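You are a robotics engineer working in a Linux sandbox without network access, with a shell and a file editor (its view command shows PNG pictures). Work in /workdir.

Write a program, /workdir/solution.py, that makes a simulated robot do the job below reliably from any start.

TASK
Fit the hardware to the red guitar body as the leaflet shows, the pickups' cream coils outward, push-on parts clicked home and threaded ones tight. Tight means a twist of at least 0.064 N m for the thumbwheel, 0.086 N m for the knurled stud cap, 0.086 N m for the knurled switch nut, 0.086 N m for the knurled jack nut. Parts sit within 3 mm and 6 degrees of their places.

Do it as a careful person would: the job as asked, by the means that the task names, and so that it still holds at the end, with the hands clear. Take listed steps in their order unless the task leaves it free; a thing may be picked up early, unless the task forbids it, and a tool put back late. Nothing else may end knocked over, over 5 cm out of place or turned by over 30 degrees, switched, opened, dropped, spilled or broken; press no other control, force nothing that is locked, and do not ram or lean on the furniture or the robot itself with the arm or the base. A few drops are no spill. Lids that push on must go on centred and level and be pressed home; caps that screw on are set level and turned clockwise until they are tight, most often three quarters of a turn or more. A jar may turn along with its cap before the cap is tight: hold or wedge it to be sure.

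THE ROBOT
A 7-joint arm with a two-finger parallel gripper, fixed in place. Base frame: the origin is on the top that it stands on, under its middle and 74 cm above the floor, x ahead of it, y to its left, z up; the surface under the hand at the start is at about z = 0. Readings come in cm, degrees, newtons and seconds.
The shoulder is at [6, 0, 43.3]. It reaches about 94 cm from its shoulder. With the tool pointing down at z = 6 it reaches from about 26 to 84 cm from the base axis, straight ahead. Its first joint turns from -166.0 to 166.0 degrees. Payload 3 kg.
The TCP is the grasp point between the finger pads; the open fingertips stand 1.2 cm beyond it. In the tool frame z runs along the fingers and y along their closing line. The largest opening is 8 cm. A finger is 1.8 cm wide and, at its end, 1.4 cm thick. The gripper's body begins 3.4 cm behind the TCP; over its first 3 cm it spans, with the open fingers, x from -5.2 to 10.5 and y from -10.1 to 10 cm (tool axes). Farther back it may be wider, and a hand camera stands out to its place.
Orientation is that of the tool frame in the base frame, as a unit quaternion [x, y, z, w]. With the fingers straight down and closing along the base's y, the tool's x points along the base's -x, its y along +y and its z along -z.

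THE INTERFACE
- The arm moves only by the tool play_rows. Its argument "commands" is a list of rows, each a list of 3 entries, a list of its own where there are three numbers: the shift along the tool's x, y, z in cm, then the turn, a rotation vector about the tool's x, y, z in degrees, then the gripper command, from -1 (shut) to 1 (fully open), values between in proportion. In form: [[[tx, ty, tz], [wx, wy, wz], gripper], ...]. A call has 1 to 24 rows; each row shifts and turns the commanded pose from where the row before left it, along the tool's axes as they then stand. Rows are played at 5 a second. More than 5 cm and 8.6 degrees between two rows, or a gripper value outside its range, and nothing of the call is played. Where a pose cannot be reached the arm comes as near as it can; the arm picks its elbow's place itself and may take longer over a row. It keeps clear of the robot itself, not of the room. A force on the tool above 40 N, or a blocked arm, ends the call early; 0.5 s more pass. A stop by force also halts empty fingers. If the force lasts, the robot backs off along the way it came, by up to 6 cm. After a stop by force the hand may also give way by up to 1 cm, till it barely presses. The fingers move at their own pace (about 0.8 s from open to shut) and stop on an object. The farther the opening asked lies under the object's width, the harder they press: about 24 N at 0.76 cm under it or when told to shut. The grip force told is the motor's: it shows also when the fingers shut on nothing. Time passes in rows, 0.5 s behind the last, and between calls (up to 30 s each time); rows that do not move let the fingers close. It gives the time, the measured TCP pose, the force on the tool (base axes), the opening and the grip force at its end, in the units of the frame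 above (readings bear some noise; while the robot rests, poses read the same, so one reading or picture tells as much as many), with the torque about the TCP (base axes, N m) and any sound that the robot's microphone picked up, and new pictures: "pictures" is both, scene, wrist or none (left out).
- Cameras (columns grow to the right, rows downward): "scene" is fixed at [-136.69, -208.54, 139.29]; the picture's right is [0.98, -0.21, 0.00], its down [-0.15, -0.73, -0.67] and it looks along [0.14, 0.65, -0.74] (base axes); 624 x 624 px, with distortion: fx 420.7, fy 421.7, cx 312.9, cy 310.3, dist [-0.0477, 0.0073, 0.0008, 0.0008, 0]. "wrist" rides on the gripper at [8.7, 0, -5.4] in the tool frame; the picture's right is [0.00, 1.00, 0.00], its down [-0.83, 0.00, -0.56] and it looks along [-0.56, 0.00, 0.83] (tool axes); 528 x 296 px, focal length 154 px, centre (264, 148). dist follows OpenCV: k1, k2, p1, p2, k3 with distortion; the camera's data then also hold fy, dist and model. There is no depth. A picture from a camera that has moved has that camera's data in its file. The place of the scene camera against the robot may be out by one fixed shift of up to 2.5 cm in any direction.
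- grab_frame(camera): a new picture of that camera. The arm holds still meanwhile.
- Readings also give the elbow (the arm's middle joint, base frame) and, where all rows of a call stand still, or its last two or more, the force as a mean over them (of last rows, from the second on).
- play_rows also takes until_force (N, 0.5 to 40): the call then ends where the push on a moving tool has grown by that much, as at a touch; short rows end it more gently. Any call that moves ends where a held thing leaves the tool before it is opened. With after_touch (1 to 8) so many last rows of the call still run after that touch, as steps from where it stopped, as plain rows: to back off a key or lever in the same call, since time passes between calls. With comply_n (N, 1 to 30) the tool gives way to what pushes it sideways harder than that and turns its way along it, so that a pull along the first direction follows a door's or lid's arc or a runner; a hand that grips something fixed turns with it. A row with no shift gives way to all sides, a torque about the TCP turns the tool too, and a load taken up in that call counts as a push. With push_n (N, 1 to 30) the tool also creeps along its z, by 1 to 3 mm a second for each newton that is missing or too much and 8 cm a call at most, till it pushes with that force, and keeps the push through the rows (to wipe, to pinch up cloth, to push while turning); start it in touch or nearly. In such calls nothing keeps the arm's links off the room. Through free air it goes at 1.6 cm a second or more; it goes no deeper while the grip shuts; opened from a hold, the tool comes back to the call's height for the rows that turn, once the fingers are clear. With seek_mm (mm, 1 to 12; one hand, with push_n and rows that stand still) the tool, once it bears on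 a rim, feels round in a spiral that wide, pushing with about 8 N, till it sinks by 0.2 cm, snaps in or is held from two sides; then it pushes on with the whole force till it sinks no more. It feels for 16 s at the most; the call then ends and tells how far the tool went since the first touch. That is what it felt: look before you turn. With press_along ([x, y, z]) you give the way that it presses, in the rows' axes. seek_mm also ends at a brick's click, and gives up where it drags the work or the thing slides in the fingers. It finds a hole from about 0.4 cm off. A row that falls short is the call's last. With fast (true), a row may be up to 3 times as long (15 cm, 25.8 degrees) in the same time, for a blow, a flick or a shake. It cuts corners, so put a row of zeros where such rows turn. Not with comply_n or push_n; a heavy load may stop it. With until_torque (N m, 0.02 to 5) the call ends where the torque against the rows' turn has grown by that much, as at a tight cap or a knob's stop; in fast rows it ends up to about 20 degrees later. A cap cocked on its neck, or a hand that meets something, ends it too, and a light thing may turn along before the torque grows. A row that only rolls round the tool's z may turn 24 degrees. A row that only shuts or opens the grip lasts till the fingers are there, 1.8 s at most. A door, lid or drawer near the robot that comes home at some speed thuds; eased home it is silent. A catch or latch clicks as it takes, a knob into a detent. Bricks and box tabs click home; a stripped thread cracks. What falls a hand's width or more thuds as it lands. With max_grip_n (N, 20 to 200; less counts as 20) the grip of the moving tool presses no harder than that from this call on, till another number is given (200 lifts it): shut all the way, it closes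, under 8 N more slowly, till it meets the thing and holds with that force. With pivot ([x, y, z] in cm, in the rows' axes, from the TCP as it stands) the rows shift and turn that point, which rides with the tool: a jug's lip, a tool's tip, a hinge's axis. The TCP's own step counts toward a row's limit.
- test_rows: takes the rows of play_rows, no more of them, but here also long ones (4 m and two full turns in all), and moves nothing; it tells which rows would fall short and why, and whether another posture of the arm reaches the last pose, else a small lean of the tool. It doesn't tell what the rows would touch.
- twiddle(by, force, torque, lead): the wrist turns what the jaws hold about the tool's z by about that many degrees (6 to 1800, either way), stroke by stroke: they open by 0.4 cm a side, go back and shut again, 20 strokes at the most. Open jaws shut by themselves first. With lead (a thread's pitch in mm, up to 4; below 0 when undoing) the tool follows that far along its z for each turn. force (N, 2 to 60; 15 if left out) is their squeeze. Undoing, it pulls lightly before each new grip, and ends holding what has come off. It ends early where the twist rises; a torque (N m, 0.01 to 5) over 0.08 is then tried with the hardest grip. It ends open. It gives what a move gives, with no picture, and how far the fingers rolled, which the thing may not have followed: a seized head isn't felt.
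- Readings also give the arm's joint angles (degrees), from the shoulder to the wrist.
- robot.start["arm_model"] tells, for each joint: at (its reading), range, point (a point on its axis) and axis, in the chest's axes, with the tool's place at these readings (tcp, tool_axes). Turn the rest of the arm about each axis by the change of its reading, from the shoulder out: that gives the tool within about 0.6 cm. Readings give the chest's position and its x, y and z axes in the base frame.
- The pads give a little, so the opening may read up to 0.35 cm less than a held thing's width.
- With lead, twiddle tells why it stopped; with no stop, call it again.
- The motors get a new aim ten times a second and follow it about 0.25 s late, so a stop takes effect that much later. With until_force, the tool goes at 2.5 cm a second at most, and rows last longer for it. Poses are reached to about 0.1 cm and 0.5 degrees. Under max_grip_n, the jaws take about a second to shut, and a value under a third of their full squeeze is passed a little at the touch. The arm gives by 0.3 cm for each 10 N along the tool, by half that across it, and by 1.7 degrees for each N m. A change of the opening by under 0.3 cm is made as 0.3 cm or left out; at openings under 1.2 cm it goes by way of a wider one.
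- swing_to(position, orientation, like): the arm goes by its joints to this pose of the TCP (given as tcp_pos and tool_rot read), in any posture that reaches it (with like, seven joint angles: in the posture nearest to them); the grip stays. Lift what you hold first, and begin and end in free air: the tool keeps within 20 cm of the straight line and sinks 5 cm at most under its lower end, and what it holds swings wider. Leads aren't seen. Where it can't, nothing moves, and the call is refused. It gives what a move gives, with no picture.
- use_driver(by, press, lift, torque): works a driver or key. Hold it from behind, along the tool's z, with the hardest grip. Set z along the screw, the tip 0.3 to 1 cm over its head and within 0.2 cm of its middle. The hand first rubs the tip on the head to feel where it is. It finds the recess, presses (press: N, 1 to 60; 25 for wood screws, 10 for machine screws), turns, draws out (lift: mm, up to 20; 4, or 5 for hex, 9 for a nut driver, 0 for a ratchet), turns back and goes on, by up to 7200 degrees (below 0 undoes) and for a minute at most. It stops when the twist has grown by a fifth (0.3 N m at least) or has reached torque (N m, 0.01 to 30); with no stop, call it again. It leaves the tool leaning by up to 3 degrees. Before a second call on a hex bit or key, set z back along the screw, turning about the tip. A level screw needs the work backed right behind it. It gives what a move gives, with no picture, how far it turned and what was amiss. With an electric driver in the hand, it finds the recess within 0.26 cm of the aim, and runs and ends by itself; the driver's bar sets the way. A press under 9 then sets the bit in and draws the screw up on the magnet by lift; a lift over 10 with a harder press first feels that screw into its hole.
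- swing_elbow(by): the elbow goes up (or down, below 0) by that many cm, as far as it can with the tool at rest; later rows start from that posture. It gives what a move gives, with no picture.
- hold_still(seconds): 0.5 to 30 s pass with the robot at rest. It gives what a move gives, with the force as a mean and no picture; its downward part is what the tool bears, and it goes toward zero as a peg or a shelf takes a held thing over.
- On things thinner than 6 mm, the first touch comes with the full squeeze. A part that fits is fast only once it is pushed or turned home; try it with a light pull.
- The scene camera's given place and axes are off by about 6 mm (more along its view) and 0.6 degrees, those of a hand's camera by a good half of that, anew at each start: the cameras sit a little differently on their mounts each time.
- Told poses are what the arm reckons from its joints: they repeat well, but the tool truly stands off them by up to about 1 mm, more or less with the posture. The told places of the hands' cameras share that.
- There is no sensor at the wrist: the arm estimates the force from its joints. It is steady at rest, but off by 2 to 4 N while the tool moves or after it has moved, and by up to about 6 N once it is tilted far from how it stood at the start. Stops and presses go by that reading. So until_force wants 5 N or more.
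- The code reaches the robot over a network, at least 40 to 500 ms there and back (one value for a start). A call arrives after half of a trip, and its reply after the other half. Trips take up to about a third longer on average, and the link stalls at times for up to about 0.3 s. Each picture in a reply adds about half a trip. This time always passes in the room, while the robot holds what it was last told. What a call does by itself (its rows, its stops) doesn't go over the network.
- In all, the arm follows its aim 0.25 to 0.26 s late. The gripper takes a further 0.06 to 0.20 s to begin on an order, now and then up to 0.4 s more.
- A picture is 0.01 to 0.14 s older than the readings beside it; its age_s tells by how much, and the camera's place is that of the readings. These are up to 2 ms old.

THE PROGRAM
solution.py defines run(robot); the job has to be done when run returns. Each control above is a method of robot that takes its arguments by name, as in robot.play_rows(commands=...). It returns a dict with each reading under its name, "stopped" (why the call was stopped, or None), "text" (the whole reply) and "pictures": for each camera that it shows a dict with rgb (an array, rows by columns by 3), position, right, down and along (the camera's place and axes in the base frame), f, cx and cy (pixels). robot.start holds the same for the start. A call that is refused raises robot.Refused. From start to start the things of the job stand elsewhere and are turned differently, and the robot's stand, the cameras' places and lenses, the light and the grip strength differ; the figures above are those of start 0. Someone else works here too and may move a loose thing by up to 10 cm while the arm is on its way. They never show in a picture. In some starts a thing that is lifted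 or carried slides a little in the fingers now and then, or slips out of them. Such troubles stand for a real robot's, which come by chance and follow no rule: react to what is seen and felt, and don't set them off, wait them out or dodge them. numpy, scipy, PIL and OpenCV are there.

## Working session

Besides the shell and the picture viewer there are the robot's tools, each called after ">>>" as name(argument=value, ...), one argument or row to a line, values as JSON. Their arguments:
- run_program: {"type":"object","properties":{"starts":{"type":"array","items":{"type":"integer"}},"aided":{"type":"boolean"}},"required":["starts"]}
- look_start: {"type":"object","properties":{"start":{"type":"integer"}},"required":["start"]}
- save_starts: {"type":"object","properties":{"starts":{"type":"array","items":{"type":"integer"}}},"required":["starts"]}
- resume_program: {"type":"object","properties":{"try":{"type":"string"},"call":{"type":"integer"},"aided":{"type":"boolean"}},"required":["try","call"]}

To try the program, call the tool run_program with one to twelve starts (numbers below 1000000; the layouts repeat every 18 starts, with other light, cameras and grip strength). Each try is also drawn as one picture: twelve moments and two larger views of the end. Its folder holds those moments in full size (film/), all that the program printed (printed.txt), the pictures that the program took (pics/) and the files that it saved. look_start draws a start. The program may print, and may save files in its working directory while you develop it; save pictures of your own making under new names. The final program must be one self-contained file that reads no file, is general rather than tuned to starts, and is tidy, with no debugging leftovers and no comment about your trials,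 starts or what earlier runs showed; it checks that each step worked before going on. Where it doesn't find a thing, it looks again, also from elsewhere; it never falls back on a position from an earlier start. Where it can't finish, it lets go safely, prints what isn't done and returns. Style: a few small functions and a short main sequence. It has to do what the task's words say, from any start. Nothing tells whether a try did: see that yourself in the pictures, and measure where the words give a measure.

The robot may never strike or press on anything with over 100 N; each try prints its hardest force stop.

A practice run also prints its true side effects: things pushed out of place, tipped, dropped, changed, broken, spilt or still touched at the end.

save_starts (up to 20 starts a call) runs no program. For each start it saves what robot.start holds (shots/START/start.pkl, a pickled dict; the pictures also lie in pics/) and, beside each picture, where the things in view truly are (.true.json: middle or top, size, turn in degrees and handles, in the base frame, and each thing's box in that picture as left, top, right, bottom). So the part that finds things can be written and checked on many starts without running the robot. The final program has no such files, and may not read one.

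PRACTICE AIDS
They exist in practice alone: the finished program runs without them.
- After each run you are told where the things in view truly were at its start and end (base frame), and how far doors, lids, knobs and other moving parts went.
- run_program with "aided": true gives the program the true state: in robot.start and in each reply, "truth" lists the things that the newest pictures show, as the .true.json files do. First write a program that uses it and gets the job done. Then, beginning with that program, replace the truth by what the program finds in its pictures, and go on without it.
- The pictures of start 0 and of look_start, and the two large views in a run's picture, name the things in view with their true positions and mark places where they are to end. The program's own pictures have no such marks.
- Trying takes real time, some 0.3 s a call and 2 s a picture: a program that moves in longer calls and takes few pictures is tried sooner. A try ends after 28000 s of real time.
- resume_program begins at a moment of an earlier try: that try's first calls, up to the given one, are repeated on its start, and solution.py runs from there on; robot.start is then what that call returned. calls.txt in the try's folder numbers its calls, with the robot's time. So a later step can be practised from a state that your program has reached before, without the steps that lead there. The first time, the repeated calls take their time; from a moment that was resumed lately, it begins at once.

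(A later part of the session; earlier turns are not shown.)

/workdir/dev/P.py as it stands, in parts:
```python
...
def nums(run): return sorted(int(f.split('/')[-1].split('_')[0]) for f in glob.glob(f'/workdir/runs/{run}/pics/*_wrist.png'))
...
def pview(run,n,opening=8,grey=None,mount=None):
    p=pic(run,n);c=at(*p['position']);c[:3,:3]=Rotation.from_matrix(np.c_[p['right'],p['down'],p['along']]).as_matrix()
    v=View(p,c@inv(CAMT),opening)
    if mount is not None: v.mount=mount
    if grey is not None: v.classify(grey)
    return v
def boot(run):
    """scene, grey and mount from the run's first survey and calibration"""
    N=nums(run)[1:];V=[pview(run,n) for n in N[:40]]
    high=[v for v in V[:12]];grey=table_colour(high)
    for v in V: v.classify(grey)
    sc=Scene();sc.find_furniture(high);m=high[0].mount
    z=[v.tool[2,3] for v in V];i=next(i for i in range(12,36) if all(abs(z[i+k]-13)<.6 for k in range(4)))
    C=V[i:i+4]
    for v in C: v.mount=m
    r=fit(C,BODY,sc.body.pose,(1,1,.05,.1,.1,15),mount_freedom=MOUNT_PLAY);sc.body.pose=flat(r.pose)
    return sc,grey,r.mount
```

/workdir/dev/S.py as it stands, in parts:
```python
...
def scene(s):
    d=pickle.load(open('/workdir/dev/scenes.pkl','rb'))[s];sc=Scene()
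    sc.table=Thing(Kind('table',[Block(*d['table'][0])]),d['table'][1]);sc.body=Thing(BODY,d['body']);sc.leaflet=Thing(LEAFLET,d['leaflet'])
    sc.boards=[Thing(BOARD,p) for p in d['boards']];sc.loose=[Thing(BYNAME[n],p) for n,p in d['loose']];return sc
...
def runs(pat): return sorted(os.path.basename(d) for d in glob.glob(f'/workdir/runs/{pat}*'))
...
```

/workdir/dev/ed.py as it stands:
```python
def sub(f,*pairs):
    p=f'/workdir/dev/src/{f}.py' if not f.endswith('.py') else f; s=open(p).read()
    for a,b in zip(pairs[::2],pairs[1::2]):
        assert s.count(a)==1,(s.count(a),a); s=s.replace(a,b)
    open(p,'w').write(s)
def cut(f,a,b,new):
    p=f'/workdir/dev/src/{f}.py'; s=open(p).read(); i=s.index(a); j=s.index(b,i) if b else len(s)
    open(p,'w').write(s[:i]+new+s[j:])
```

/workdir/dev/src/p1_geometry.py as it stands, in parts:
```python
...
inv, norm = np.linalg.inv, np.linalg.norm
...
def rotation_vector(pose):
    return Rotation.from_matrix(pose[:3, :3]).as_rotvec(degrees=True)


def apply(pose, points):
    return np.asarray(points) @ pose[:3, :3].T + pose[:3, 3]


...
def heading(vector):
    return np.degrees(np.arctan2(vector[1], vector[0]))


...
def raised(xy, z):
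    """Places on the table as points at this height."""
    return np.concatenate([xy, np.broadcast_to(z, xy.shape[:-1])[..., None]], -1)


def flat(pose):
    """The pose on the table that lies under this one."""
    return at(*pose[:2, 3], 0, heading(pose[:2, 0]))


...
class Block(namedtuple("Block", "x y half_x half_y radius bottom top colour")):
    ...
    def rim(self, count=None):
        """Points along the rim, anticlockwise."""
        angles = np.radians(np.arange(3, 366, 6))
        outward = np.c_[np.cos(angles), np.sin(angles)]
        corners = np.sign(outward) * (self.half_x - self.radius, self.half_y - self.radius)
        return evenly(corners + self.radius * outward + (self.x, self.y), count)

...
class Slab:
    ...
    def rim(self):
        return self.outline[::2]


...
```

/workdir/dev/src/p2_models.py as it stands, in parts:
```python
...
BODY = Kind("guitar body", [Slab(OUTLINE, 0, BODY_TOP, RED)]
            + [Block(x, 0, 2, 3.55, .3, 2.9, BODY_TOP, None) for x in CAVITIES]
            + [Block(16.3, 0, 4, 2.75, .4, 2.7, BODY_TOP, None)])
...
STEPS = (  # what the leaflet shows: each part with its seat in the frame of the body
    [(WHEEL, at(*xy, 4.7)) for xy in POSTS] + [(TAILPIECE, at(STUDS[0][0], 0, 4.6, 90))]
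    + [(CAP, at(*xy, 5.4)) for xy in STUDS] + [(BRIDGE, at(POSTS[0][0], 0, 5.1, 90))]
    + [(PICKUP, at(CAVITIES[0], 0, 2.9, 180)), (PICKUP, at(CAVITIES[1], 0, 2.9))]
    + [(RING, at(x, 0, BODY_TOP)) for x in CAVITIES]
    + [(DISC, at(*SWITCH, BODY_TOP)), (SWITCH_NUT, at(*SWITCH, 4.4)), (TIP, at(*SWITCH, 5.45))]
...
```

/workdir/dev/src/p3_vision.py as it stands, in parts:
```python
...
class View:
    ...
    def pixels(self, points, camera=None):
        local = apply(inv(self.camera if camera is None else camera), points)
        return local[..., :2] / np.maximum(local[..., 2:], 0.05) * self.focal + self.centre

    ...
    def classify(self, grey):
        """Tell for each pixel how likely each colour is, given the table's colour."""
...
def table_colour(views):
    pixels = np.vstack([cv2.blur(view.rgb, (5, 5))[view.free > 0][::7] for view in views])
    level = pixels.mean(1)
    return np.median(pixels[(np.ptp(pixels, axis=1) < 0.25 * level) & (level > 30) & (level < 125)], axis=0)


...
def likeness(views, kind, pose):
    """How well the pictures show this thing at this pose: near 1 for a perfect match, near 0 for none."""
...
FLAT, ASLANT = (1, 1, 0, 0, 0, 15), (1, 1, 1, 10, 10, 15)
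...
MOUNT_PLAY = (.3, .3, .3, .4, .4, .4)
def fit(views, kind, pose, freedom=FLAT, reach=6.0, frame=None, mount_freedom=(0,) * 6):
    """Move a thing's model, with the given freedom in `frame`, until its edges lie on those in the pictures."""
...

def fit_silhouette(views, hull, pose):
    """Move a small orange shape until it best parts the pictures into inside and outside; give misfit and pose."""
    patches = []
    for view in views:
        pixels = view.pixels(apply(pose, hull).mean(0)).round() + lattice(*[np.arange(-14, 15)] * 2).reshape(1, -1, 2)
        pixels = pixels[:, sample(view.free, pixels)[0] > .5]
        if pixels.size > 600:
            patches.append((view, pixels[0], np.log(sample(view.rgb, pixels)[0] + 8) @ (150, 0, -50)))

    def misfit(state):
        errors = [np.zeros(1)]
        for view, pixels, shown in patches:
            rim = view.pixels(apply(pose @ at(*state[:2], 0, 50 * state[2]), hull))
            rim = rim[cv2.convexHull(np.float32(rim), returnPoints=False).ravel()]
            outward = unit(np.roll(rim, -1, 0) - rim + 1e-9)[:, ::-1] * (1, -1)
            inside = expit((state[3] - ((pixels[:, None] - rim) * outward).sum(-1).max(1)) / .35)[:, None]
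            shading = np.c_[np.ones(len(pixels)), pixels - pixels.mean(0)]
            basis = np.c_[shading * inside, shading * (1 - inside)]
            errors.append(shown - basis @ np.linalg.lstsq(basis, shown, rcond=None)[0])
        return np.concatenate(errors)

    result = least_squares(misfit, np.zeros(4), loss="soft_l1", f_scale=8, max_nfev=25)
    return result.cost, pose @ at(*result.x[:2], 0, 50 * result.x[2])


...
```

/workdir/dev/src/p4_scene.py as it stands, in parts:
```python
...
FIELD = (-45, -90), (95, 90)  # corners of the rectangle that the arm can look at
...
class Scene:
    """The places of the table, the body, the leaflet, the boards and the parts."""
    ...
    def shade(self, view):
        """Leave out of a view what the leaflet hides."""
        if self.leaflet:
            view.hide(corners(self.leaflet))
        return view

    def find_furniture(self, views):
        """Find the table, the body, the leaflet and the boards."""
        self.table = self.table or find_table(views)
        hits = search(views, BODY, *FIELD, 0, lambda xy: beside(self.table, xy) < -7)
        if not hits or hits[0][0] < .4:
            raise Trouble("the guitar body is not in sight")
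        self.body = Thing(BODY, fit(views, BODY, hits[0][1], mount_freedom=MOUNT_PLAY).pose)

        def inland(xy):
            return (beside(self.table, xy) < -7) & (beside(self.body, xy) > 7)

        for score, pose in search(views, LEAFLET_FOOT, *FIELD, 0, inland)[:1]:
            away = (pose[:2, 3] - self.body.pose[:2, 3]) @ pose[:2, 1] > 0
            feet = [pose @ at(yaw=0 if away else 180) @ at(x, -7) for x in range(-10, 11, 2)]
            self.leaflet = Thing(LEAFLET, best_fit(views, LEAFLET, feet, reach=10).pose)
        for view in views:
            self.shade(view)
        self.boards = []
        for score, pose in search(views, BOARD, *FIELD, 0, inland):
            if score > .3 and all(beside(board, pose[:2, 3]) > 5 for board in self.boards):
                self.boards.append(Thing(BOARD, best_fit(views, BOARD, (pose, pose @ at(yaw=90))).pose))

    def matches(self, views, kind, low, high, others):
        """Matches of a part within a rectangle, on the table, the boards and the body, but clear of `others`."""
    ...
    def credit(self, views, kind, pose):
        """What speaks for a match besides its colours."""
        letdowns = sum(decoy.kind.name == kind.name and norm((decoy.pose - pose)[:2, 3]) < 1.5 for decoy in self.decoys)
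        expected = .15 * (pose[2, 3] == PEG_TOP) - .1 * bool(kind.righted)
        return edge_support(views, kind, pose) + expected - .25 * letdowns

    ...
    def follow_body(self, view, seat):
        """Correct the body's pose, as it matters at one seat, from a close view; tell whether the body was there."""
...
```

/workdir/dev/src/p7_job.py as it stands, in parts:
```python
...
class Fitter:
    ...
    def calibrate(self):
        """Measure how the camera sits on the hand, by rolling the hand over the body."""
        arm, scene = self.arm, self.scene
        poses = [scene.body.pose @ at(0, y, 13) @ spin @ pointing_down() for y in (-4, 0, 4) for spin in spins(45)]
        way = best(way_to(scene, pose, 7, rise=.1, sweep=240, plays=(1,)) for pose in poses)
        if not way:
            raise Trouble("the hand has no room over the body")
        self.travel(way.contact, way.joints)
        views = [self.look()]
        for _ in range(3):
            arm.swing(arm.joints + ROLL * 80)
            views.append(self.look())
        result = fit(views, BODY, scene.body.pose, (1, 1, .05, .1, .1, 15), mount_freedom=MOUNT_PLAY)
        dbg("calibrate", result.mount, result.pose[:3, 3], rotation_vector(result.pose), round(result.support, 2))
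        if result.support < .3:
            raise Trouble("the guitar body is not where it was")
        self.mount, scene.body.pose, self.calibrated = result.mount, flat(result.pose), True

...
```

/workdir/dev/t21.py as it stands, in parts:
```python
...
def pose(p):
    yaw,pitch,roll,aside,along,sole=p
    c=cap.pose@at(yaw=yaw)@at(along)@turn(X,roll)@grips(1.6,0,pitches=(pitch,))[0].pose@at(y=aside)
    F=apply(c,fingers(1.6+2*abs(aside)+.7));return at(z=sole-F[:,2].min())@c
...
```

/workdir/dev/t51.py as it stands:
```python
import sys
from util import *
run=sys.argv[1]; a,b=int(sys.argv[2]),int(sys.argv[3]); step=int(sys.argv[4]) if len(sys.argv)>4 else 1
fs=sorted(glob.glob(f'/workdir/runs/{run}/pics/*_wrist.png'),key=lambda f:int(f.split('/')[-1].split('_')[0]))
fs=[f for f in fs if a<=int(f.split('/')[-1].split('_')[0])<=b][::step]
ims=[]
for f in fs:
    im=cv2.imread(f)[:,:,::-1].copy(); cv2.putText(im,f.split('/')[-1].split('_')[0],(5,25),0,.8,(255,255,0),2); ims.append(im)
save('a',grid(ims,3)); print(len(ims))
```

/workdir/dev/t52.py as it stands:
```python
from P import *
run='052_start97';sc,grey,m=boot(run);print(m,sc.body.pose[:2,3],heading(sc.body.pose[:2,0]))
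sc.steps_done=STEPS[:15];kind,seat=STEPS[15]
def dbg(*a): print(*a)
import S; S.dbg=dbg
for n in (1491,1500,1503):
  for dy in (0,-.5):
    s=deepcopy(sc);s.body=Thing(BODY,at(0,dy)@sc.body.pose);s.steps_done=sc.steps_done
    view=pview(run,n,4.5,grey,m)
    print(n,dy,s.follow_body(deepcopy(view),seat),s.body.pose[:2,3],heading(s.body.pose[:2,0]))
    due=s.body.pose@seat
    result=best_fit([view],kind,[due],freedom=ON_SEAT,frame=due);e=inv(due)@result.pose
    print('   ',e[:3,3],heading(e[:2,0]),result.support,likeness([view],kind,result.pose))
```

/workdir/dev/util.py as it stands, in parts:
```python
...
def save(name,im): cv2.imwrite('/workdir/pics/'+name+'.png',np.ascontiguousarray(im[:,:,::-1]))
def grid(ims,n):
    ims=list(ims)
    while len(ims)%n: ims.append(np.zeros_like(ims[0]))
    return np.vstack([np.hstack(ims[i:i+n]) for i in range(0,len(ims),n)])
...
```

View /workdir/pics/a.png

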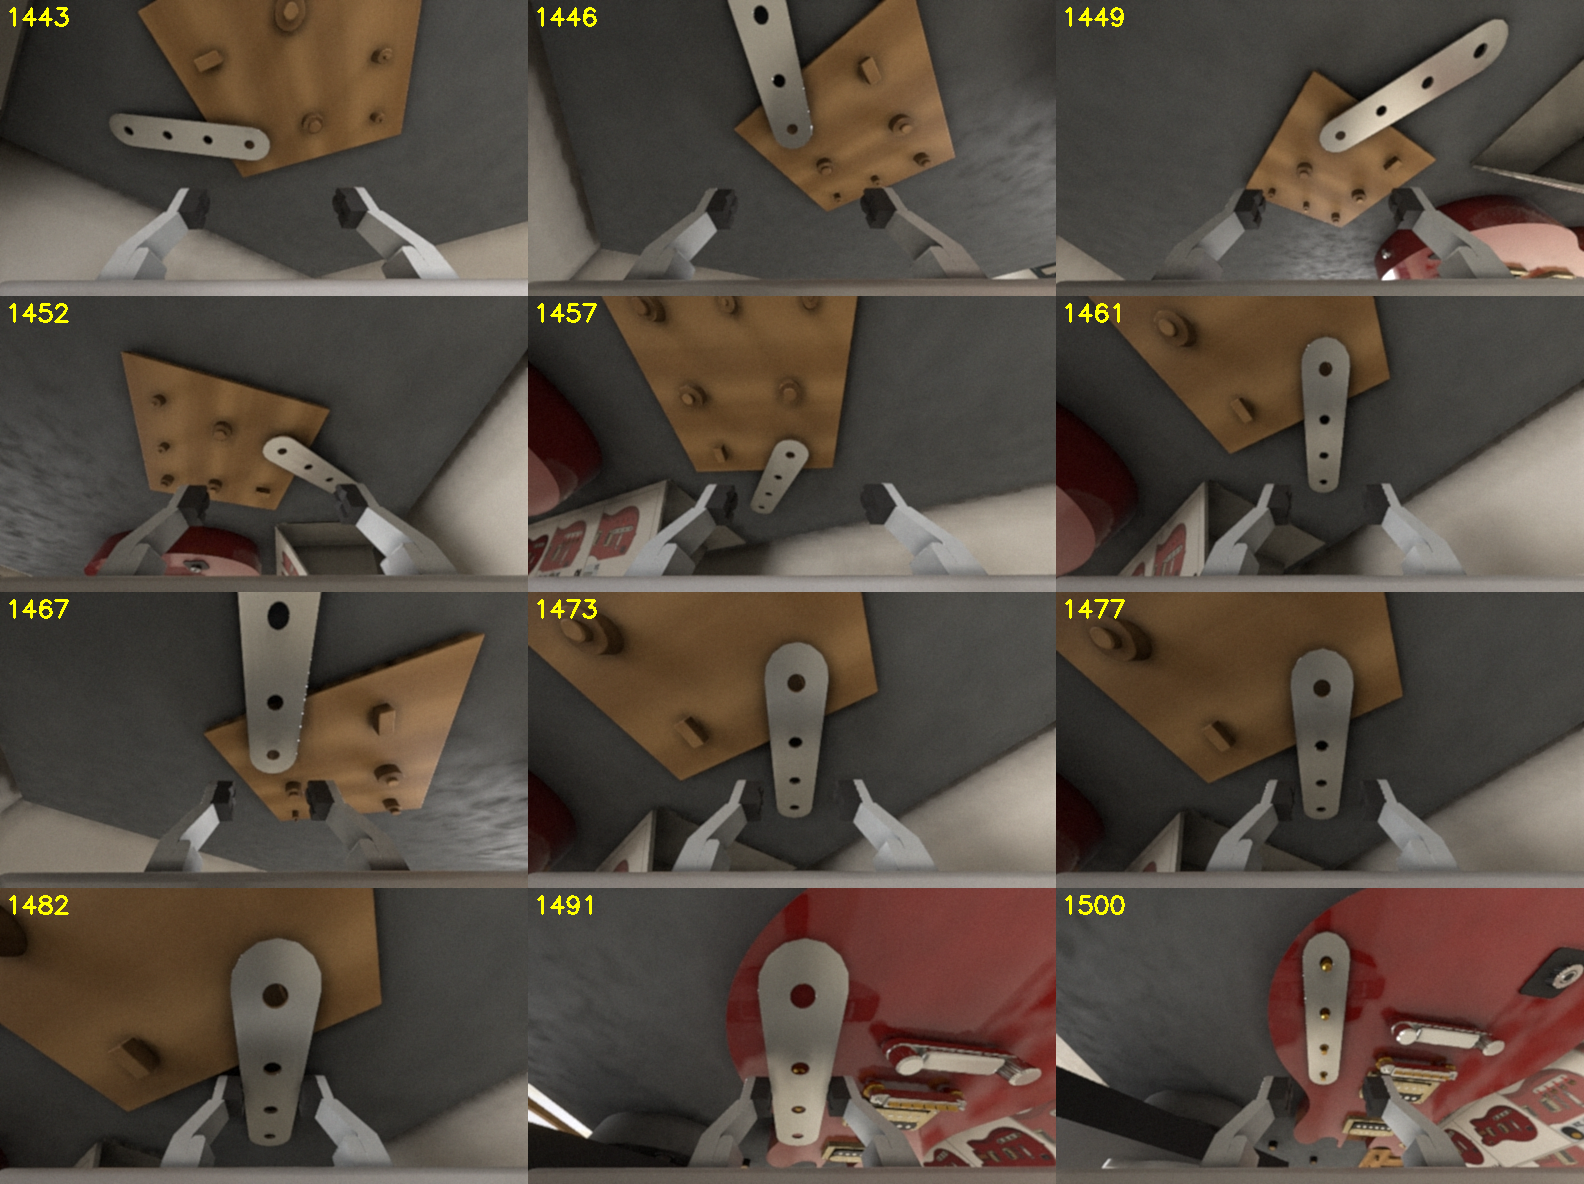

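```bash
cd /workdir/dev; cat > t53.py <<'EOF'
from P import *
run='052_start97';sc,grey,m=boot(run)
sc.steps_done=STEPS[:15];kind,seat=STEPS[15]
sc.follow_body(pview(run,1500,4.5,grey,m),seat);due=sc.body.pose@seat
for ns in ((1500,1513,1516,1519),(1571,1575,1578,1581,1586),(1592,),(1596,),(1599,)):
    V=[pview(run,n,8 if n not in (1500,1592,1596) else 4.5,grey,m) for n in ns]
    r=fit(V,kind,due,freedom=ASLANT if len(V)>1 else (.15,.15,.3,0,3,4));e=inv(due)@r.pose
    print(ns,e[:3,3],rotation_vector(e),r.support,likeness(V,kind,r.pose))
EOF
python t53.py; python t51.py 052_start97 1571 1599;  sed -n '1410,1432p;1497,1537p' ../runs/052_start97/calls.txt | tr '\n' '|'
```

```text
(1500, 1513, 1516, 1519) [ 0.02 -0.    0.33] [1.74 0.56 0.45] 0.27883151349443486 0.5093664112379789
(1571, 1575, 1578, 1581, 1586) [0.12 0.06 0.13] [-1.99  0.12  0.5 ] 0.30173542957667443 0.4596084389682349
(1592,) [-0.19  0.05  0.46] [-0.    0.26  0.51] 0.5909833966684777 0.611945585806771
(1596,) [-0.21  0.05  0.4 ] [-0.    0.03  0.49] 0.6131790273520009 0.581043499942238
(1599,) [-0.23  0.05  0.43] [ 0.  -0.   0.5] 0.6138284880713974 0.5740660111893422
8
1410 2836.9 s grab_frame|1411 2838.8 s play_rows|1412 2840.3 s play_rows|1413 2844.8 s swing_to|1414 2848.0 s swing_to|1415 2850.9 s swing_to|1416 2851.8 s play_rows|1417 2853.1 s hold_still|1418 2853.3 s grab_frame|1419 2854.5 s play_rows|1420 2855.4 s play_rows|1421 2859.9 s play_rows|1422 2861.5 s play_rows|1423 2862.8 s play_rows|1424 2863.9 s play_rows|1425 2866.2 s swing_to|1426 2867.4 s hold_still|1427 2867.6 s grab_frame|1428 2870.5 s swing_to|1429 2871.7 s hold_still|1430 2871.9 s grab_frame|1431 2874.1 s play_rows|1432 2877.1 s swing_to|1497 2977.9 s grab_frame|1498 2980.6 s swing_to|1499 2983.1 s swing_to|1500 2984.4 s hold_still|1501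 2984.7 s grab_frame|1502 2987.4 s swing_to|1503 2988.7 s hold_still|1504 2988.9 s grab_frame|1505 2991.7 s swing_to|1506 2992.9 s hold_still|1507 2993.1 s grab_frame|1508 2995.8 s swing_to|1509 2998.1 s swing_to|1510 3000.4 s swing_to|1511 3001.6 s hold_still|1512 3001.9 s grab_frame|1513 3007.0 s play_rows|1514 3009.4 s swing_to|1515 3011.8 s swing_to|1516 3014.2 s swing_to|1517 3015.4 s hold_still|1518 3015.7 s grab_frame|1519 3018.9 s swing_to|1520 3019.8 s play_rows|1521 3021.0 s hold_still|1522 3021.3 s grab_frame|1523 3023.9 s play_rows|1524 3025.1 s hold_still|1525 3025.3 s grab_frame|1526 3027.2 s play_rows|1527 3028.2 s play_rows|1528 3029.0 s play_rows|1529 3030.1 s play_rows|1530 3032.4 s play_rows|1531 3034.5 s play_rows|1532 3036.2 s play_rows|1533 3037.6 s play_rows|1534 3039.5 s play_rows|1535 3041.2 s play_rows|1536 3044.4 s swing_to|1537 3047.5 s swing_to|
```

View /workdir/pics/a.png

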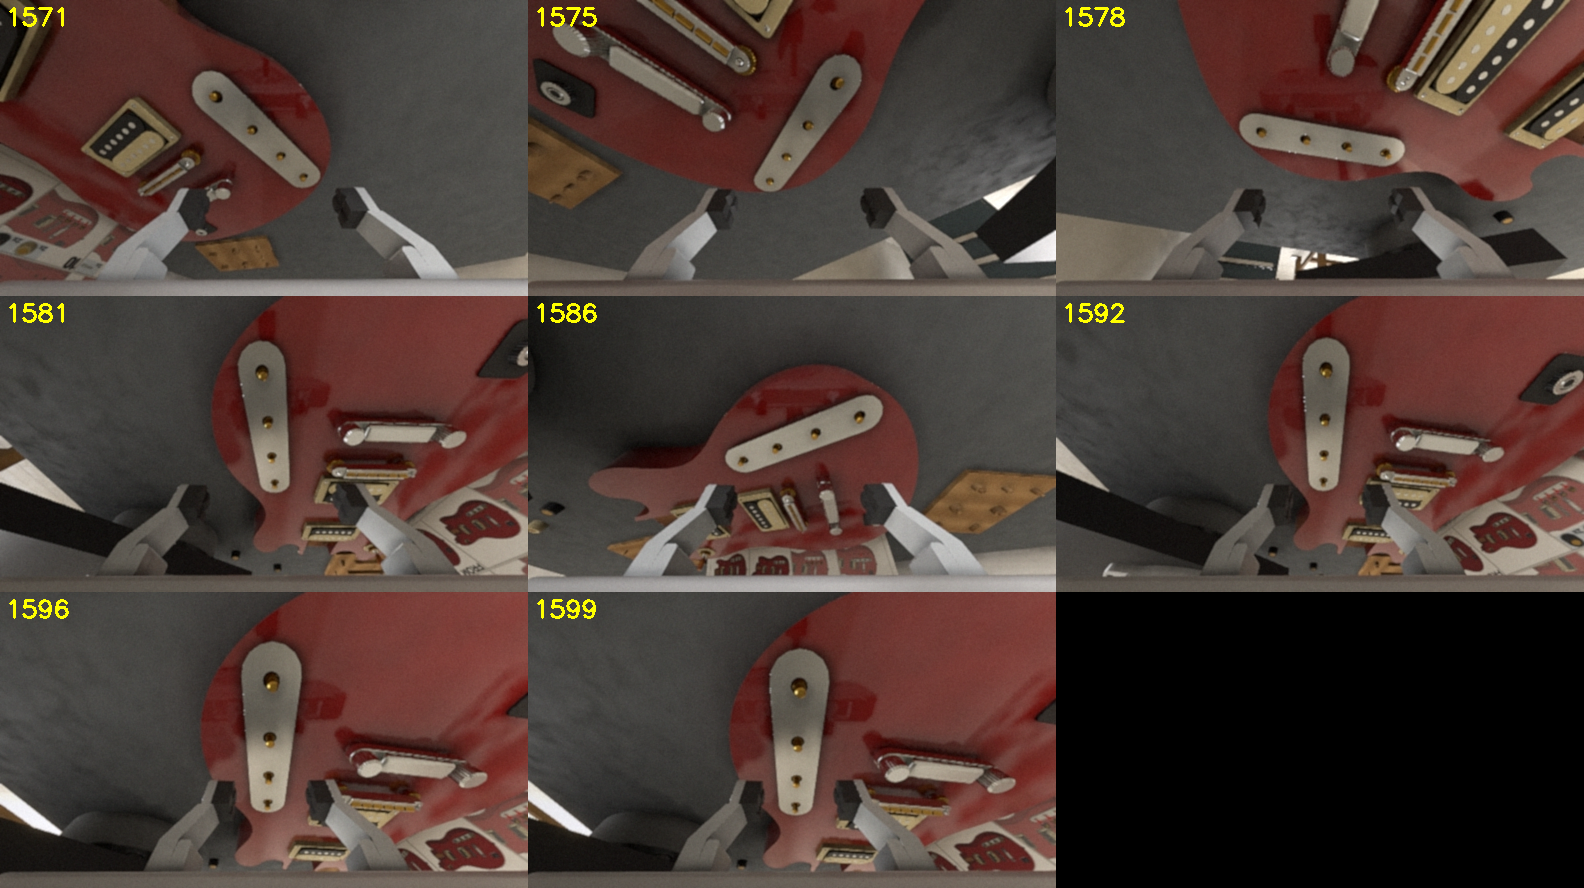

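```bash
cd /workdir/dev; cat > t54.py <<'EOF'
from P import *
import sys
run=sys.argv[1]
N=nums(run)[1:];V=[pview(run,n) for n in N[:40]]
print([(n,round(v.tool[2,3],1)) for n,v in zip(N,V)])
high=V[:12];grey=table_colour(high)
for v in V: v.classify(grey)
sc=Scene();sc.find_furniture(high);m=high[0].mount;print('survey',m,sc.body.pose[:2,3],heading(sc.body.pose[:2,0]))
z=[v.tool[2,3] for v in V];i=next(i for i in range(12,36) if all(abs(z[i+k]-13)<.6 for k in range(4)))
C=V[i:i+4];print(N[i:i+4])
for v in C: v.mount=m
pose=sc.body.pose
for k in range(3):
    r=fit(C,BODY,pose,(1,1,.05,.1,.1,15),mount_freedom=MOUNT_PLAY);pose=flat(r.pose);print(r.mount,r.support,r.pose[:3,3],heading(r.pose[:2,0]))
sc.body.pose=pose
ims=[]
for v in C:
    im=v.rgb.astype('u1').copy()
    for b in BODY.blocks:
        for p in v.pixels(apply(pose,raised(b.rim(),b.top))): cv2.circle(im,(int(p[0]+.5),int(p[1]+.5)),0,(0,255,0),-1)
    ims.append(cv2.resize(im,None,fx=1.5,fy=1.5))
save('a',grid(ims,2))
EOF
python t54.py 052_start97
```

```text
[(7, np.float64(20.6)), (11, np.float64(20.6)), (14, np.float64(20.6)), (18, np.float64(20.6)), (22, np.float64(20.6)), (25, np.float64(20.6)), (29, np.float64(30.8)), (33, np.float64(30.9)), (37, np.float64(30.8)), (40, np.float64(30.8)), (44, np.float64(30.9)), (48, np.float64(30.9)), (55, np.float64(16.7)), (58, np.float64(16.7)), (62, np.float64(16.7)), (70, np.float64(16.6)), (73, np.float64(16.7)), (80, np.float64(13.0)), (83, np.float64(13.0)), (87, np.float64(13.0)), (90, np.float64(13.0)), (96, np.float64(8.9)), (100, np.float64(5.4)), (105, np.float64(2.3)), (112, np.float64(8.1)), (125, np.float64(8.7)), (183, np.float64(12.3)), (188, np.float64(8.9)), (192, np.float64(5.3)), (199, np.float64(2.4)), (206, np.float64(8.1)), (223, np.float64(8.7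)), (278, np.float64(12.3)), (283, np.float64(7.9)), (286, np.float64(4.3)), (294, np.float64(1.4)), (300, np.float64(8.6)), (310, np.float64(12.4)), (316, np.float64(8.1)), (319, np.float64(4.5))]
survey [-0.6   0.1   0.26 -0.22  0.69  0.51] [37.25 -7.2 ] -134.43671589865028
[80, 83, 87, 90]
[-0.44  0.15  0.34 -0.82  0.12  0.04] 0.31983844893257785 [37.52 -7.46  0.  ] -134.117172789928
[-0.45  0.43  0.49 -0.59 -0.03  0.06] 0.6232474498213324 [37.8  -7.45 -0.  ] -134.16416218822803
[-0.44  0.44  0.49 -0.57 -0.08  0.13] 0.623772811504031 [37.81 -7.45  0.  ] -134.24983163613624
```

View /workdir/pics/a.png

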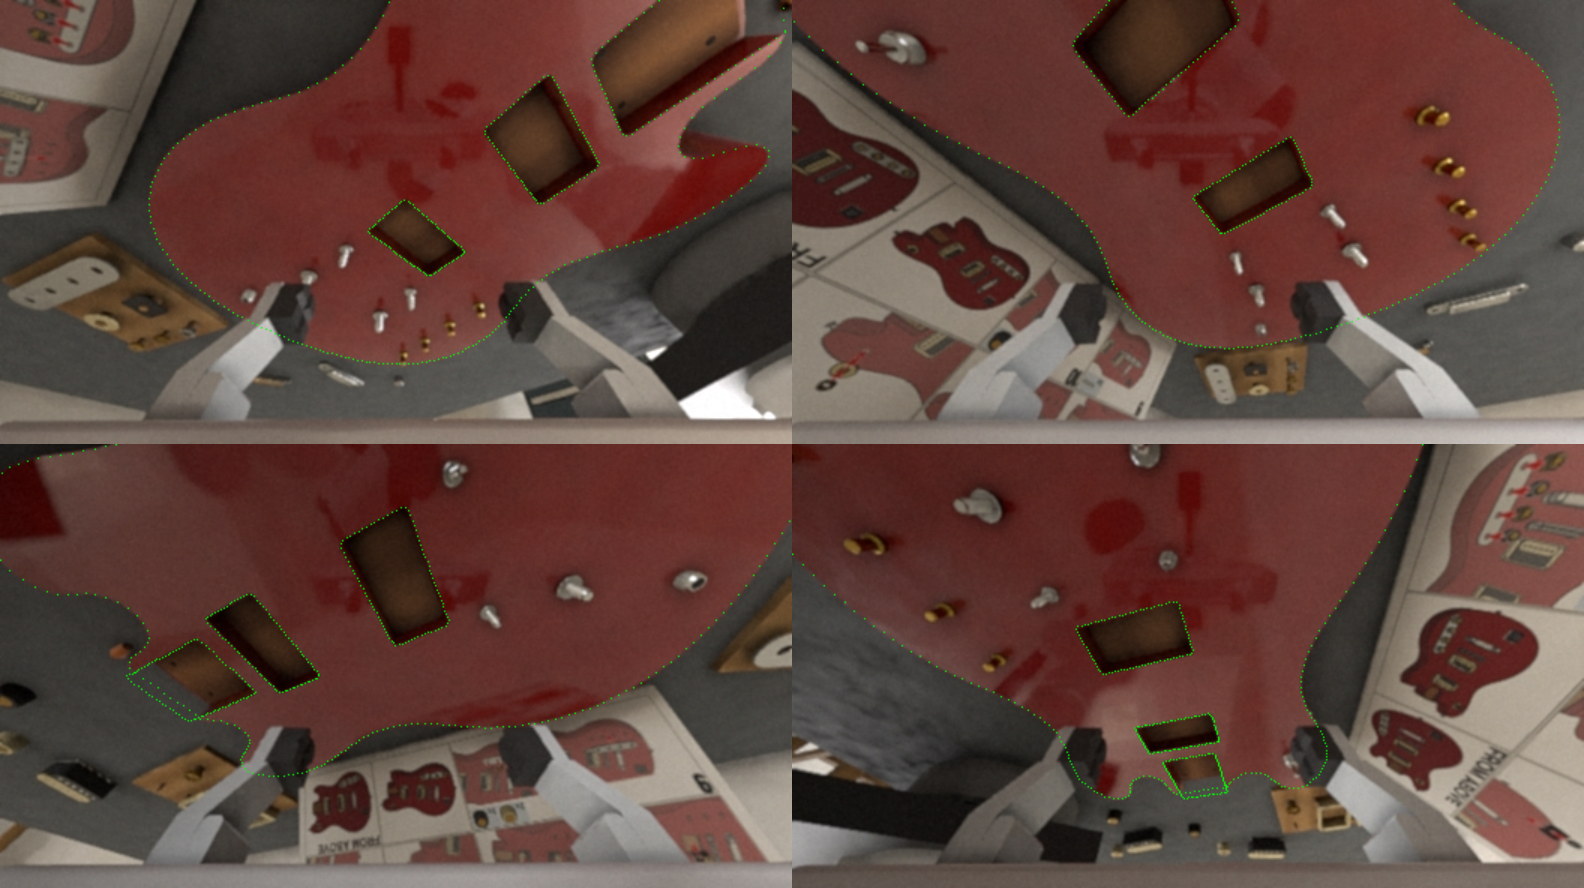

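```bash
cd /workdir/dev; cat > t55.py <<'EOF'
from P import *
import sys
from multiprocessing import Pool
def one(run):
    N=nums(run)[1:];V=[pview(run,n) for n in N[:40]]
    high=V[:12];grey=table_colour(high)
    for v in V: v.classify(grey)
    sc=Scene();sc.find_furniture(high);m=high[0].mount;out=f'{run} survey {m}'
    r=fit(high,BODY,sc.body.pose,mount_freedom=MOUNT_PLAY);out+=f' again {r.mount} {r.support:.2f}'
    z=[v.tool[2,3] for v in V];i=next(i for i in range(12,36) if all(abs(z[i+k]-13)<.6 for k in range(4)))
    C=V[i:i+4]
    for v in C: v.mount=m
    pose=sc.body.pose
    for k in range(3):
        r=fit(C,BODY,pose,(1,1,.05,.1,.1,15),mount_freedom=MOUNT_PLAY);pose=flat(r.pose);out+=f'\n     {r.mount} {r.support:.2f} {r.pose[:2,3]}'
    return out
with Pool(4) as p:
    for o in p.map(one,runs(sys.argv[1])): print(o)
EOF
nproc; time python t55.py 052
```

```text
2
052_start105 survey [ 0.43  0.01 -0.15 -0.16  0.23  0.05] again [ 0.44 -0.   -0.16 -0.18  0.22  0.04] 0.77
     [ 0.43  0.09 -0.14 -0.1   0.35  0.11] 0.71 [32.72  9.82]
     [ 0.42  0.09 -0.14 -0.1   0.35  0.11] 0.71 [32.72  9.82]
     [ 0.42  0.09 -0.14 -0.1   0.36  0.1 ] 0.71 [32.72  9.82]
052_start106 survey [ 0.21 -0.26 -0.03 -0.31 -0.14 -0.06] again [ 0.22 -0.27 -0.04 -0.33 -0.14 -0.07] 0.71
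     [ 0.17 -0.23 -0.05 -0.23 -0.11 -0.03] 0.71 [30.96 -8.92]
     [ 0.17 -0.23 -0.05 -0.23 -0.11 -0.03] 0.71 [30.96 -8.92]
     [ 0.17 -0.23 -0.05 -0.23 -0.11 -0.03] 0.71 [30.96 -8.92]
052_start91 survey [-0.06 -0.03 -0.03  0.1  -0.43 -0.49] again [-0.05 -0.03 -0.03  0.1  -0.45 -0.5 ] 0.76
     [-0.07  0.02 -0.02  0.18 -0.39 -0.47] 0.71 [30.12 12.8 ]
     [-0.08  0.03 -0.02  0.18 -0.38 -0.48] 0.71 [30.12 12.8 ]
     [-0.08  0.03 -0.02  0.18 -0.37 -0.49] 0.71 [30.12 12.8 ]
052_start92 survey [ 0.26 -0.25 -0.51 -0.05 -0.52 -0.37] again [-0.13 -0.42 -0.74  0.35  0.48 -0.36] 0.77
     [-0.01 -0.33 -0.67  0.49  0.14  0.19] 0.74 [30.67 10.57]
     [-0.01 -0.32 -0.67  0.5   0.13  0.21] 0.74 [30.67 10.57]
     [-0.01 -0.32 -0.67  0.5   0.12  0.23] 0.74 [30.67 10.57]
052_start93 survey [ 0.39  0.16  0.24 -0.17  0.08  0.05] again [ 0.42  0.15  0.23 -0.19  0.09 -0.  ] 0.66
     [ 0.42  0.2   0.23 -0.17  0.14  0.08] 0.59 [29.83  0.04]
     [ 0.41  0.2   0.23 -0.16  0.14  0.08] 0.59 [29.83  0.04]
     [ 0.41  0.2   0.23 -0.16  0.14  0.08] 0.59 [29.83  0.04]
052_start94 survey [ 0.11  0.05  0.03  0.11 -0.03  0.12] again [ 0.11  0.05  0.04  0.11 -0.03  0.12] 0.77
     [0.09 0.06 0.01 0.03 0.03 0.19] 0.73 [30.15  7.34]
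     [0.09 0.06 0.01 0.03 0.02 0.2 ] 0.73 [30.15  7.34]
     [0.09 0.06 0.01 0.03 0.02 0.21] 0.73 [30.15  7.34]
052_start95 survey [-0.   -0.39 -0.32  0.03  0.16  0.06] again [-0.01 -0.41 -0.32 -0.01  0.16  0.07] 0.72
     [ 0.08 -0.33 -0.33 -0.14  0.1   0.02] 0.69 [30.15  2.37]
     [ 0.09 -0.33 -0.33 -0.14  0.08  0.04] 0.69 [30.15  2.37]
     [ 0.09 -0.33 -0.33 -0.14  0.07  0.06] 0.69 [30.15  2.38]
052_start96 survey [ 0.34  0.04  0.07  0.2  -0.02 -0.04] again [ 0.35  0.04  0.07  0.2  -0.02 -0.05] 0.75
     [0.34 0.06 0.07 0.32 0.   0.  ] 0.73 [32.2  -8.31]
     [ 0.35  0.06  0.07  0.32 -0.01  0.02] 0.73 [32.2  -8.31]
     [ 0.35  0.06  0.07  0.32 -0.03  0.04] 0.73 [32.2  -8.31]
052_start97 survey [-0.6   0.1   0.26 -0.22  0.69  0.51] again [-0.86  0.39  0.2  -0.14  1.03  0.59] 0.35
     [-0.44  0.15  0.34 -0.82  0.12  0.04] 0.32 [37.52 -7.46]
     [-0.45  0.43  0.49 -0.59 -0.03  0.06] 0.62 [37.8  -7.45]
     [-0.44  0.44  0.49 -0.57 -0.08  0.13] 0.62 [37.81 -7.45]
052_start98 survey [-0.01 -0.13 -0.45 -0.08  0.36  0.09] again [-0.   -0.13 -0.45 -0.09  0.37  0.08] 0.80
     [-0.05 -0.04 -0.4  -0.18  0.24  0.  ] 0.73 [ 30.17 -15.32]
     [-0.05 -0.04 -0.4  -0.19  0.25 -0.01] 0.73 [ 30.17 -15.32]
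     [-0.05 -0.04 -0.4  -0.19  0.25 -0.02] 0.73 [ 30.17 -15.32]
real	0m42.958s
user	1m21.926s
sys	0m1.633s
```

```bash
cd /workdir/dev; cat > e.py <<'EOF'
from ed import *
sub('p3_vision','''def fit_silhouette(''','''def fit_with_mount(views, pose, freedom=FLAT):
    """Fit the body together with the camera's mount, from coarse to fine."""
    for reach in (14, 10, 6, 6):
        result = fit(views, BODY, pose, freedom, reach, mount_freedom=MOUNT_PLAY)
        pose = flat(result.pose)
    return result


def fit_silhouette(''')
sub('p4_scene','fit(views, BODY, hits[0][1], mount_freedom=MOUNT_PLAY).pose','fit_with_mount(views, hits[0][1]).pose')
sub('p7_job','fit(views, BODY, scene.body.pose, (1, 1, .05, .1, .1, 15), mount_freedom=MOUNT_PLAY)','fit_with_mount(views, scene.body.pose, (1, 1, .05, .1, .1, 15))')
EOF
cp -r src src_c13; python e.py; cat > t55.py <<'EOF'
from P import *
import sys
from multiprocessing import Pool
def one(run):
    N=nums(run)[1:];V=[pview(run,n) for n in N[:40]]
    high=V[:12];grey=table_colour(high)
    for v in V: v.classify(grey)
    sc=Scene();sc.find_furniture(high);m=high[0].mount;out=f'{run} survey {m} {fit(high,BODY,sc.body.pose).support:.2f}'
    z=[v.tool[2,3] for v in V];i=next(i for i in range(12,36) if all(abs(z[i+k]-13)<.6 for k in range(4)))
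    C=V[i:i+4]
    for v in C: v.mount=m
    r=fit_with_mount(C,sc.body.pose,(1,1,.05,.1,.1,15));out+=f'  cal {r.mount} {r.support:.2f} {r.pose[:2,3]}'
    # stress: a start value that is far off
    rng=np.random.default_rng(0)
    for k in range(3):
        e=rng.normal(size=6)*(.45,.45,.45,.6,.6,.6)
        for v in V: v.mount=r.mount+e
        s=Scene();s.find_furniture(high);sup=fit(high,BODY,s.body.pose).support
        for v in C: v.mount=high[0].mount
        q=fit_with_mount(C,s.body.pose,(1,1,.05,.1,.1,15));out+=f'\n    off {e} survey {high[0].mount-r.mount} {sup:.2f} cal {q.mount-r.mount} {q.support:.2f}'
    return out
with Pool(2) as p:
    for o in p.map(one,[r for a in sys.argv[1:] for r in runs(a)]): print(o)
EOF
time python t55.py 052_start97 052_start92 052_start93 052_start106
```

```text
052_start97 survey [-0.37  0.32  0.51 -0.61 -0.35  0.58] 0.63  cal [-0.32  0.43  0.48 -0.57 -0.55  0.82] 0.63 [37.84 -7.41]
    off [ 0.06 -0.06  0.29  0.06 -0.32  0.22] survey [-0.04 -0.1   0.03 -0.02  0.2  -0.25] 0.63 cal [-0.   -0.    0.   -0.    0.   -0.01] 0.63
    off [ 0.59  0.43 -0.32 -0.76 -0.37  0.02] survey [-0.04 -0.1   0.03 -0.02  0.2  -0.25] 0.63 cal [-0.   -0.    0.   -0.    0.   -0.01] 0.63
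    off [-1.05 -0.1  -0.56 -0.44 -0.33 -0.19] survey [-0.04 -0.1   0.03 -0.02  0.2  -0.25] 0.63 cal [-0. -0.  0. -0.  0. -0.] 0.63
052_start92 survey [-0.13 -0.4  -0.73  0.37  0.47 -0.34] 0.77  cal [-0.1  -0.32 -0.67  0.5   0.45 -0.26] 0.74 [30.67 10.52]
    off [ 0.06 -0.06  0.29  0.06 -0.32  0.22] survey [-0.04 -0.09 -0.06 -0.15  0.03 -0.08] 0.78 cal [-0.    0.   -0.    0.    0.01 -0.01] 0.74
    off [ 0.59  0.43 -0.32 -0.76 -0.37  0.02] survey [-0.04 -0.09 -0.06 -0.15  0.03 -0.08] 0.78 cal [-0.    0.    0.    0.    0.01 -0.01] 0.74
    off [-1.05 -0.1  -0.56 -0.44 -0.33 -0.19] survey [-0.04 -0.1  -0.06 -0.16  0.03 -0.08] 0.78 cal [-0.    0.   -0.    0.    0.   -0.01] 0.74
052_start93 survey [ 0.42  0.17  0.24 -0.17  0.08  0.02] 0.66  cal [ 0.41  0.2   0.23 -0.16  0.15  0.06] 0.59 [29.83  0.04]
    off [ 0.06 -0.06  0.29  0.06 -0.32  0.22] survey [ 0.01 -0.05  0.01 -0.03 -0.06 -0.07] 0.65 cal [-0.   -0.   -0.    0.    0.01 -0.02] 0.59
    off [ 0.59  0.43 -0.32 -0.76 -0.37  0.02] survey [ 0.01 -0.05  0.01 -0.03 -0.06 -0.07] 0.65 cal [-0.   -0.   -0.    0.    0.01 -0.02] 0.59
    off [-1.05 -0.1  -0.56 -0.44 -0.33 -0.19] survey [ 0.01 -0.05  0.01 -0.03 -0.06 -0.07] 0.65 cal [-0.   -0.   -0.    0.    0.01 -0.02] 0.59
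052_start106 survey [ 0.22 -0.27 -0.04 -0.33 -0.14 -0.07] 0.71  cal [ 0.17 -0.23 -0.05 -0.23 -0.11 -0.03] 0.71 [30.96 -8.92]
    off [ 0.06 -0.06  0.29  0.06 -0.32  0.22] survey [ 0.05 -0.05  0.01 -0.1  -0.03 -0.03] 0.72 cal [ 0. -0.  0. -0. -0.  0.] 0.71
    off [ 0.59  0.43 -0.32 -0.76 -0.37  0.02] survey [ 0.05 -0.04  0.01 -0.1  -0.03 -0.04] 0.72 cal [ 0.  0. -0.  0. -0.  0.] 0.71
    off [-1.05 -0.1  -0.56 -0.44 -0.33 -0.19] survey [ 0.05 -0.04  0.01 -0.1  -0.03 -0.04] 0.72 cal [ 0. -0. -0.  0. -0.  0.] 0.71
real	0m53.271s
user	1m43.774s
sys	0m0.525s
```

```bash
cd /workdir/dev; sed -i 's/r=fit(C,BODY,sc.body.pose,(1,1,.05,.1,.1,15),mount_freedom=MOUNT_PLAY)/r=fit_with_mount(C,sc.body.pose,(1,1,.05,.1,.1,15))/' P.py; python t52.py | grep -v ^body; cat > t56.py <<'EOF'
from P import *
import S
run='052_start97';sc,grey,m=boot(run)
sc.steps_done=STEPS[:15];kind,seat=STEPS[15];sc.upset={kind.name}
N=[n for n in nums(run) if 1100<n<1440];V={n:pview(run,n,8,grey,m) for n in N}
z={n:V[n].tool[2,3] for n in N}
starts=[n for i,n in enumerate(N[:-6]) if abs(z[n]-20.6)<.3 and abs(z[N[i+5]]-20.6)<.3 and abs(z[N[i+6]]-30.8)<.3]
print(starts,[(n,round(z[n])) for n in N])
for s in starts:
    i=N.index(s);W=[V[n] for n in N[i:i+12]]
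    sc.find_furniture(W)
    j=i+12
    while j<len(N) and z[N[j]]>15 and N[j] not in starts: j+=1
    W+=[sc.shade(V[n]) for n in N[i+12:j]]
    print(s,len(W),[b.pose[:2,3] for b in sc.boards])
    for score,pose in sc.matches(W,kind,*FIELD,[])[:4]: print('    ',round(score,2),pose[:3,3],round(heading(pose[:2,0])),round(sc.credit(W,kind,pose),2))
EOF
python t56.py
```

```text
[-0.32  0.43  0.48 -0.57 -0.55  0.82] [37.84 -7.41] -135.08671792547293
1491 0 True [37.79 -7.93] -134.8407174035572
    [ 0.15 -0.07 -0.29] -0.6946952334499927 0.12290562719346239 0.016852383215930855
1491 -0.5 True [37.78 -7.93] -134.87341260637407
    [ 0.04 -0.06 -0.21] -1.5478126419897593 0.14127274492708794 0.022777144422153173
1500 0 True [37.68 -7.92] -135.28144564497657
    [-0.19  0.06  0.39] 0.4620496262960673 0.5481800473581011 0.5866107878292168
1500 -0.5 True [37.68 -7.92] -135.27865594319633
    [-0.19  0.06  0.39] 0.45933259208156685 0.5483769291222115 0.5866176444082112
1503 0 True [37.7  -7.95] -135.2951114100339
    [-0.18  0.07  0.39] 0.49407026852358554 0.5748133497191241 0.6042376762101341
1503 -0.5 True [37.7  -7.95] -135.29036709167065
    [-0.18  0.07  0.39] 0.4882463266695928 0.574640182712244 0.6042130511689882
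[1109, 1201, 1294, 1379] [(1102, 12), (1109, 21), (1112, 21), (1115, 21), (1118, 21), (1121, 21), (1124, 21), (1128, 31), (1131, 31), (1134, 31), (1137, 31), (1141, 31), (1146, 31), (1151, 17), (1154, 17), (1157, 17), (1163, 23), (1166, 17), (1173, 9), (1176, 9), (1179, 9), (1182, 9), (1187, 9), (1193, 12), (1201, 21), (1204, 21), (1207, 21), (1210, 21), (1213, 21), (1216, 21), (1219, 31), (1222, 31), (1225, 31), (1228, 31), (1231, 31), (1236, 31), (1241, 17), (1244, 17), (1247, 17), (1253, 17), (1256, 17), (1264, 7), (1267, 6), (1270, 9), (1275, 7), (1282, 10), (1288, 12), (1294, 21), (1297, 21), (1300, 21), (1303, 21), (1306, 21), (1309, 21), (1312, 31), (1315, 31), (1318, 31), (1321, 31), (1325, 31), (1330, 31), (1335, 17), (1338, 17), (1341, 17), (1344, 17), (1349, 23), (1352, 17), (1361, 6), (1364, 12), (1368, 16), (1373, 12), (1379, 21), (1382, 21), (1385, 21), (1388, 21), (1391, 21), (1394, 21), (1397, 31), (1400, 31), (1403, 31), (1406, 31), (1410, 31), (1415, 31), (1420, 17), (1423, 17), (1426, 17), (1432, 23), (1435, 17)]
1109 17 [array([ 24.75, -45.25]), array([73.62,  6.56])]
     0.45 [79.6 -3.4  0. ] 84 0.26
     0.37 [78.94  0.93  1.7 ] 88 0.36
     0.36 [79.34  0.53  0.8 ] 88 0.19
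     0.35 [79.8 -1.2  0. ] 84 0.19
1201 17 [array([ 24.8 , -45.34]), array([73.74,  6.6 ])]
     0.46 [79.4 -3.4  0. ] 88 0.31
     0.4 [78.85  0.76  1.7 ] 88 0.42
     0.39 [79.25  0.56  0.8 ] 88 0.28
     0.36 [79.6 -1.2  0. ] 88 0.16
1294 18 [array([ 24.78, -45.33]), array([73.77,  6.6 ])]
     0.4 [79.6 -3.6  0. ] 88 0.21
     0.36 [78.88  0.76  1.7 ] 84 0.39
     0.34 [79.48  0.36  0.8 ] 84 0.2
     0.25 [79.08  2.76  1.7 ] 84 0.31
1379 17 [array([ 24.79, -45.34]), array([73.74,  6.58])]
     0.44 [79.6 -3.4  0. ] 84 0.25
     0.37 [79.05  0.74  1.7 ] 84 0.38
     0.37 [79.45  0.54  0.8 ] 84 0.2
     0.34 [79.8 -1.2  0. ] 84 0.19
```

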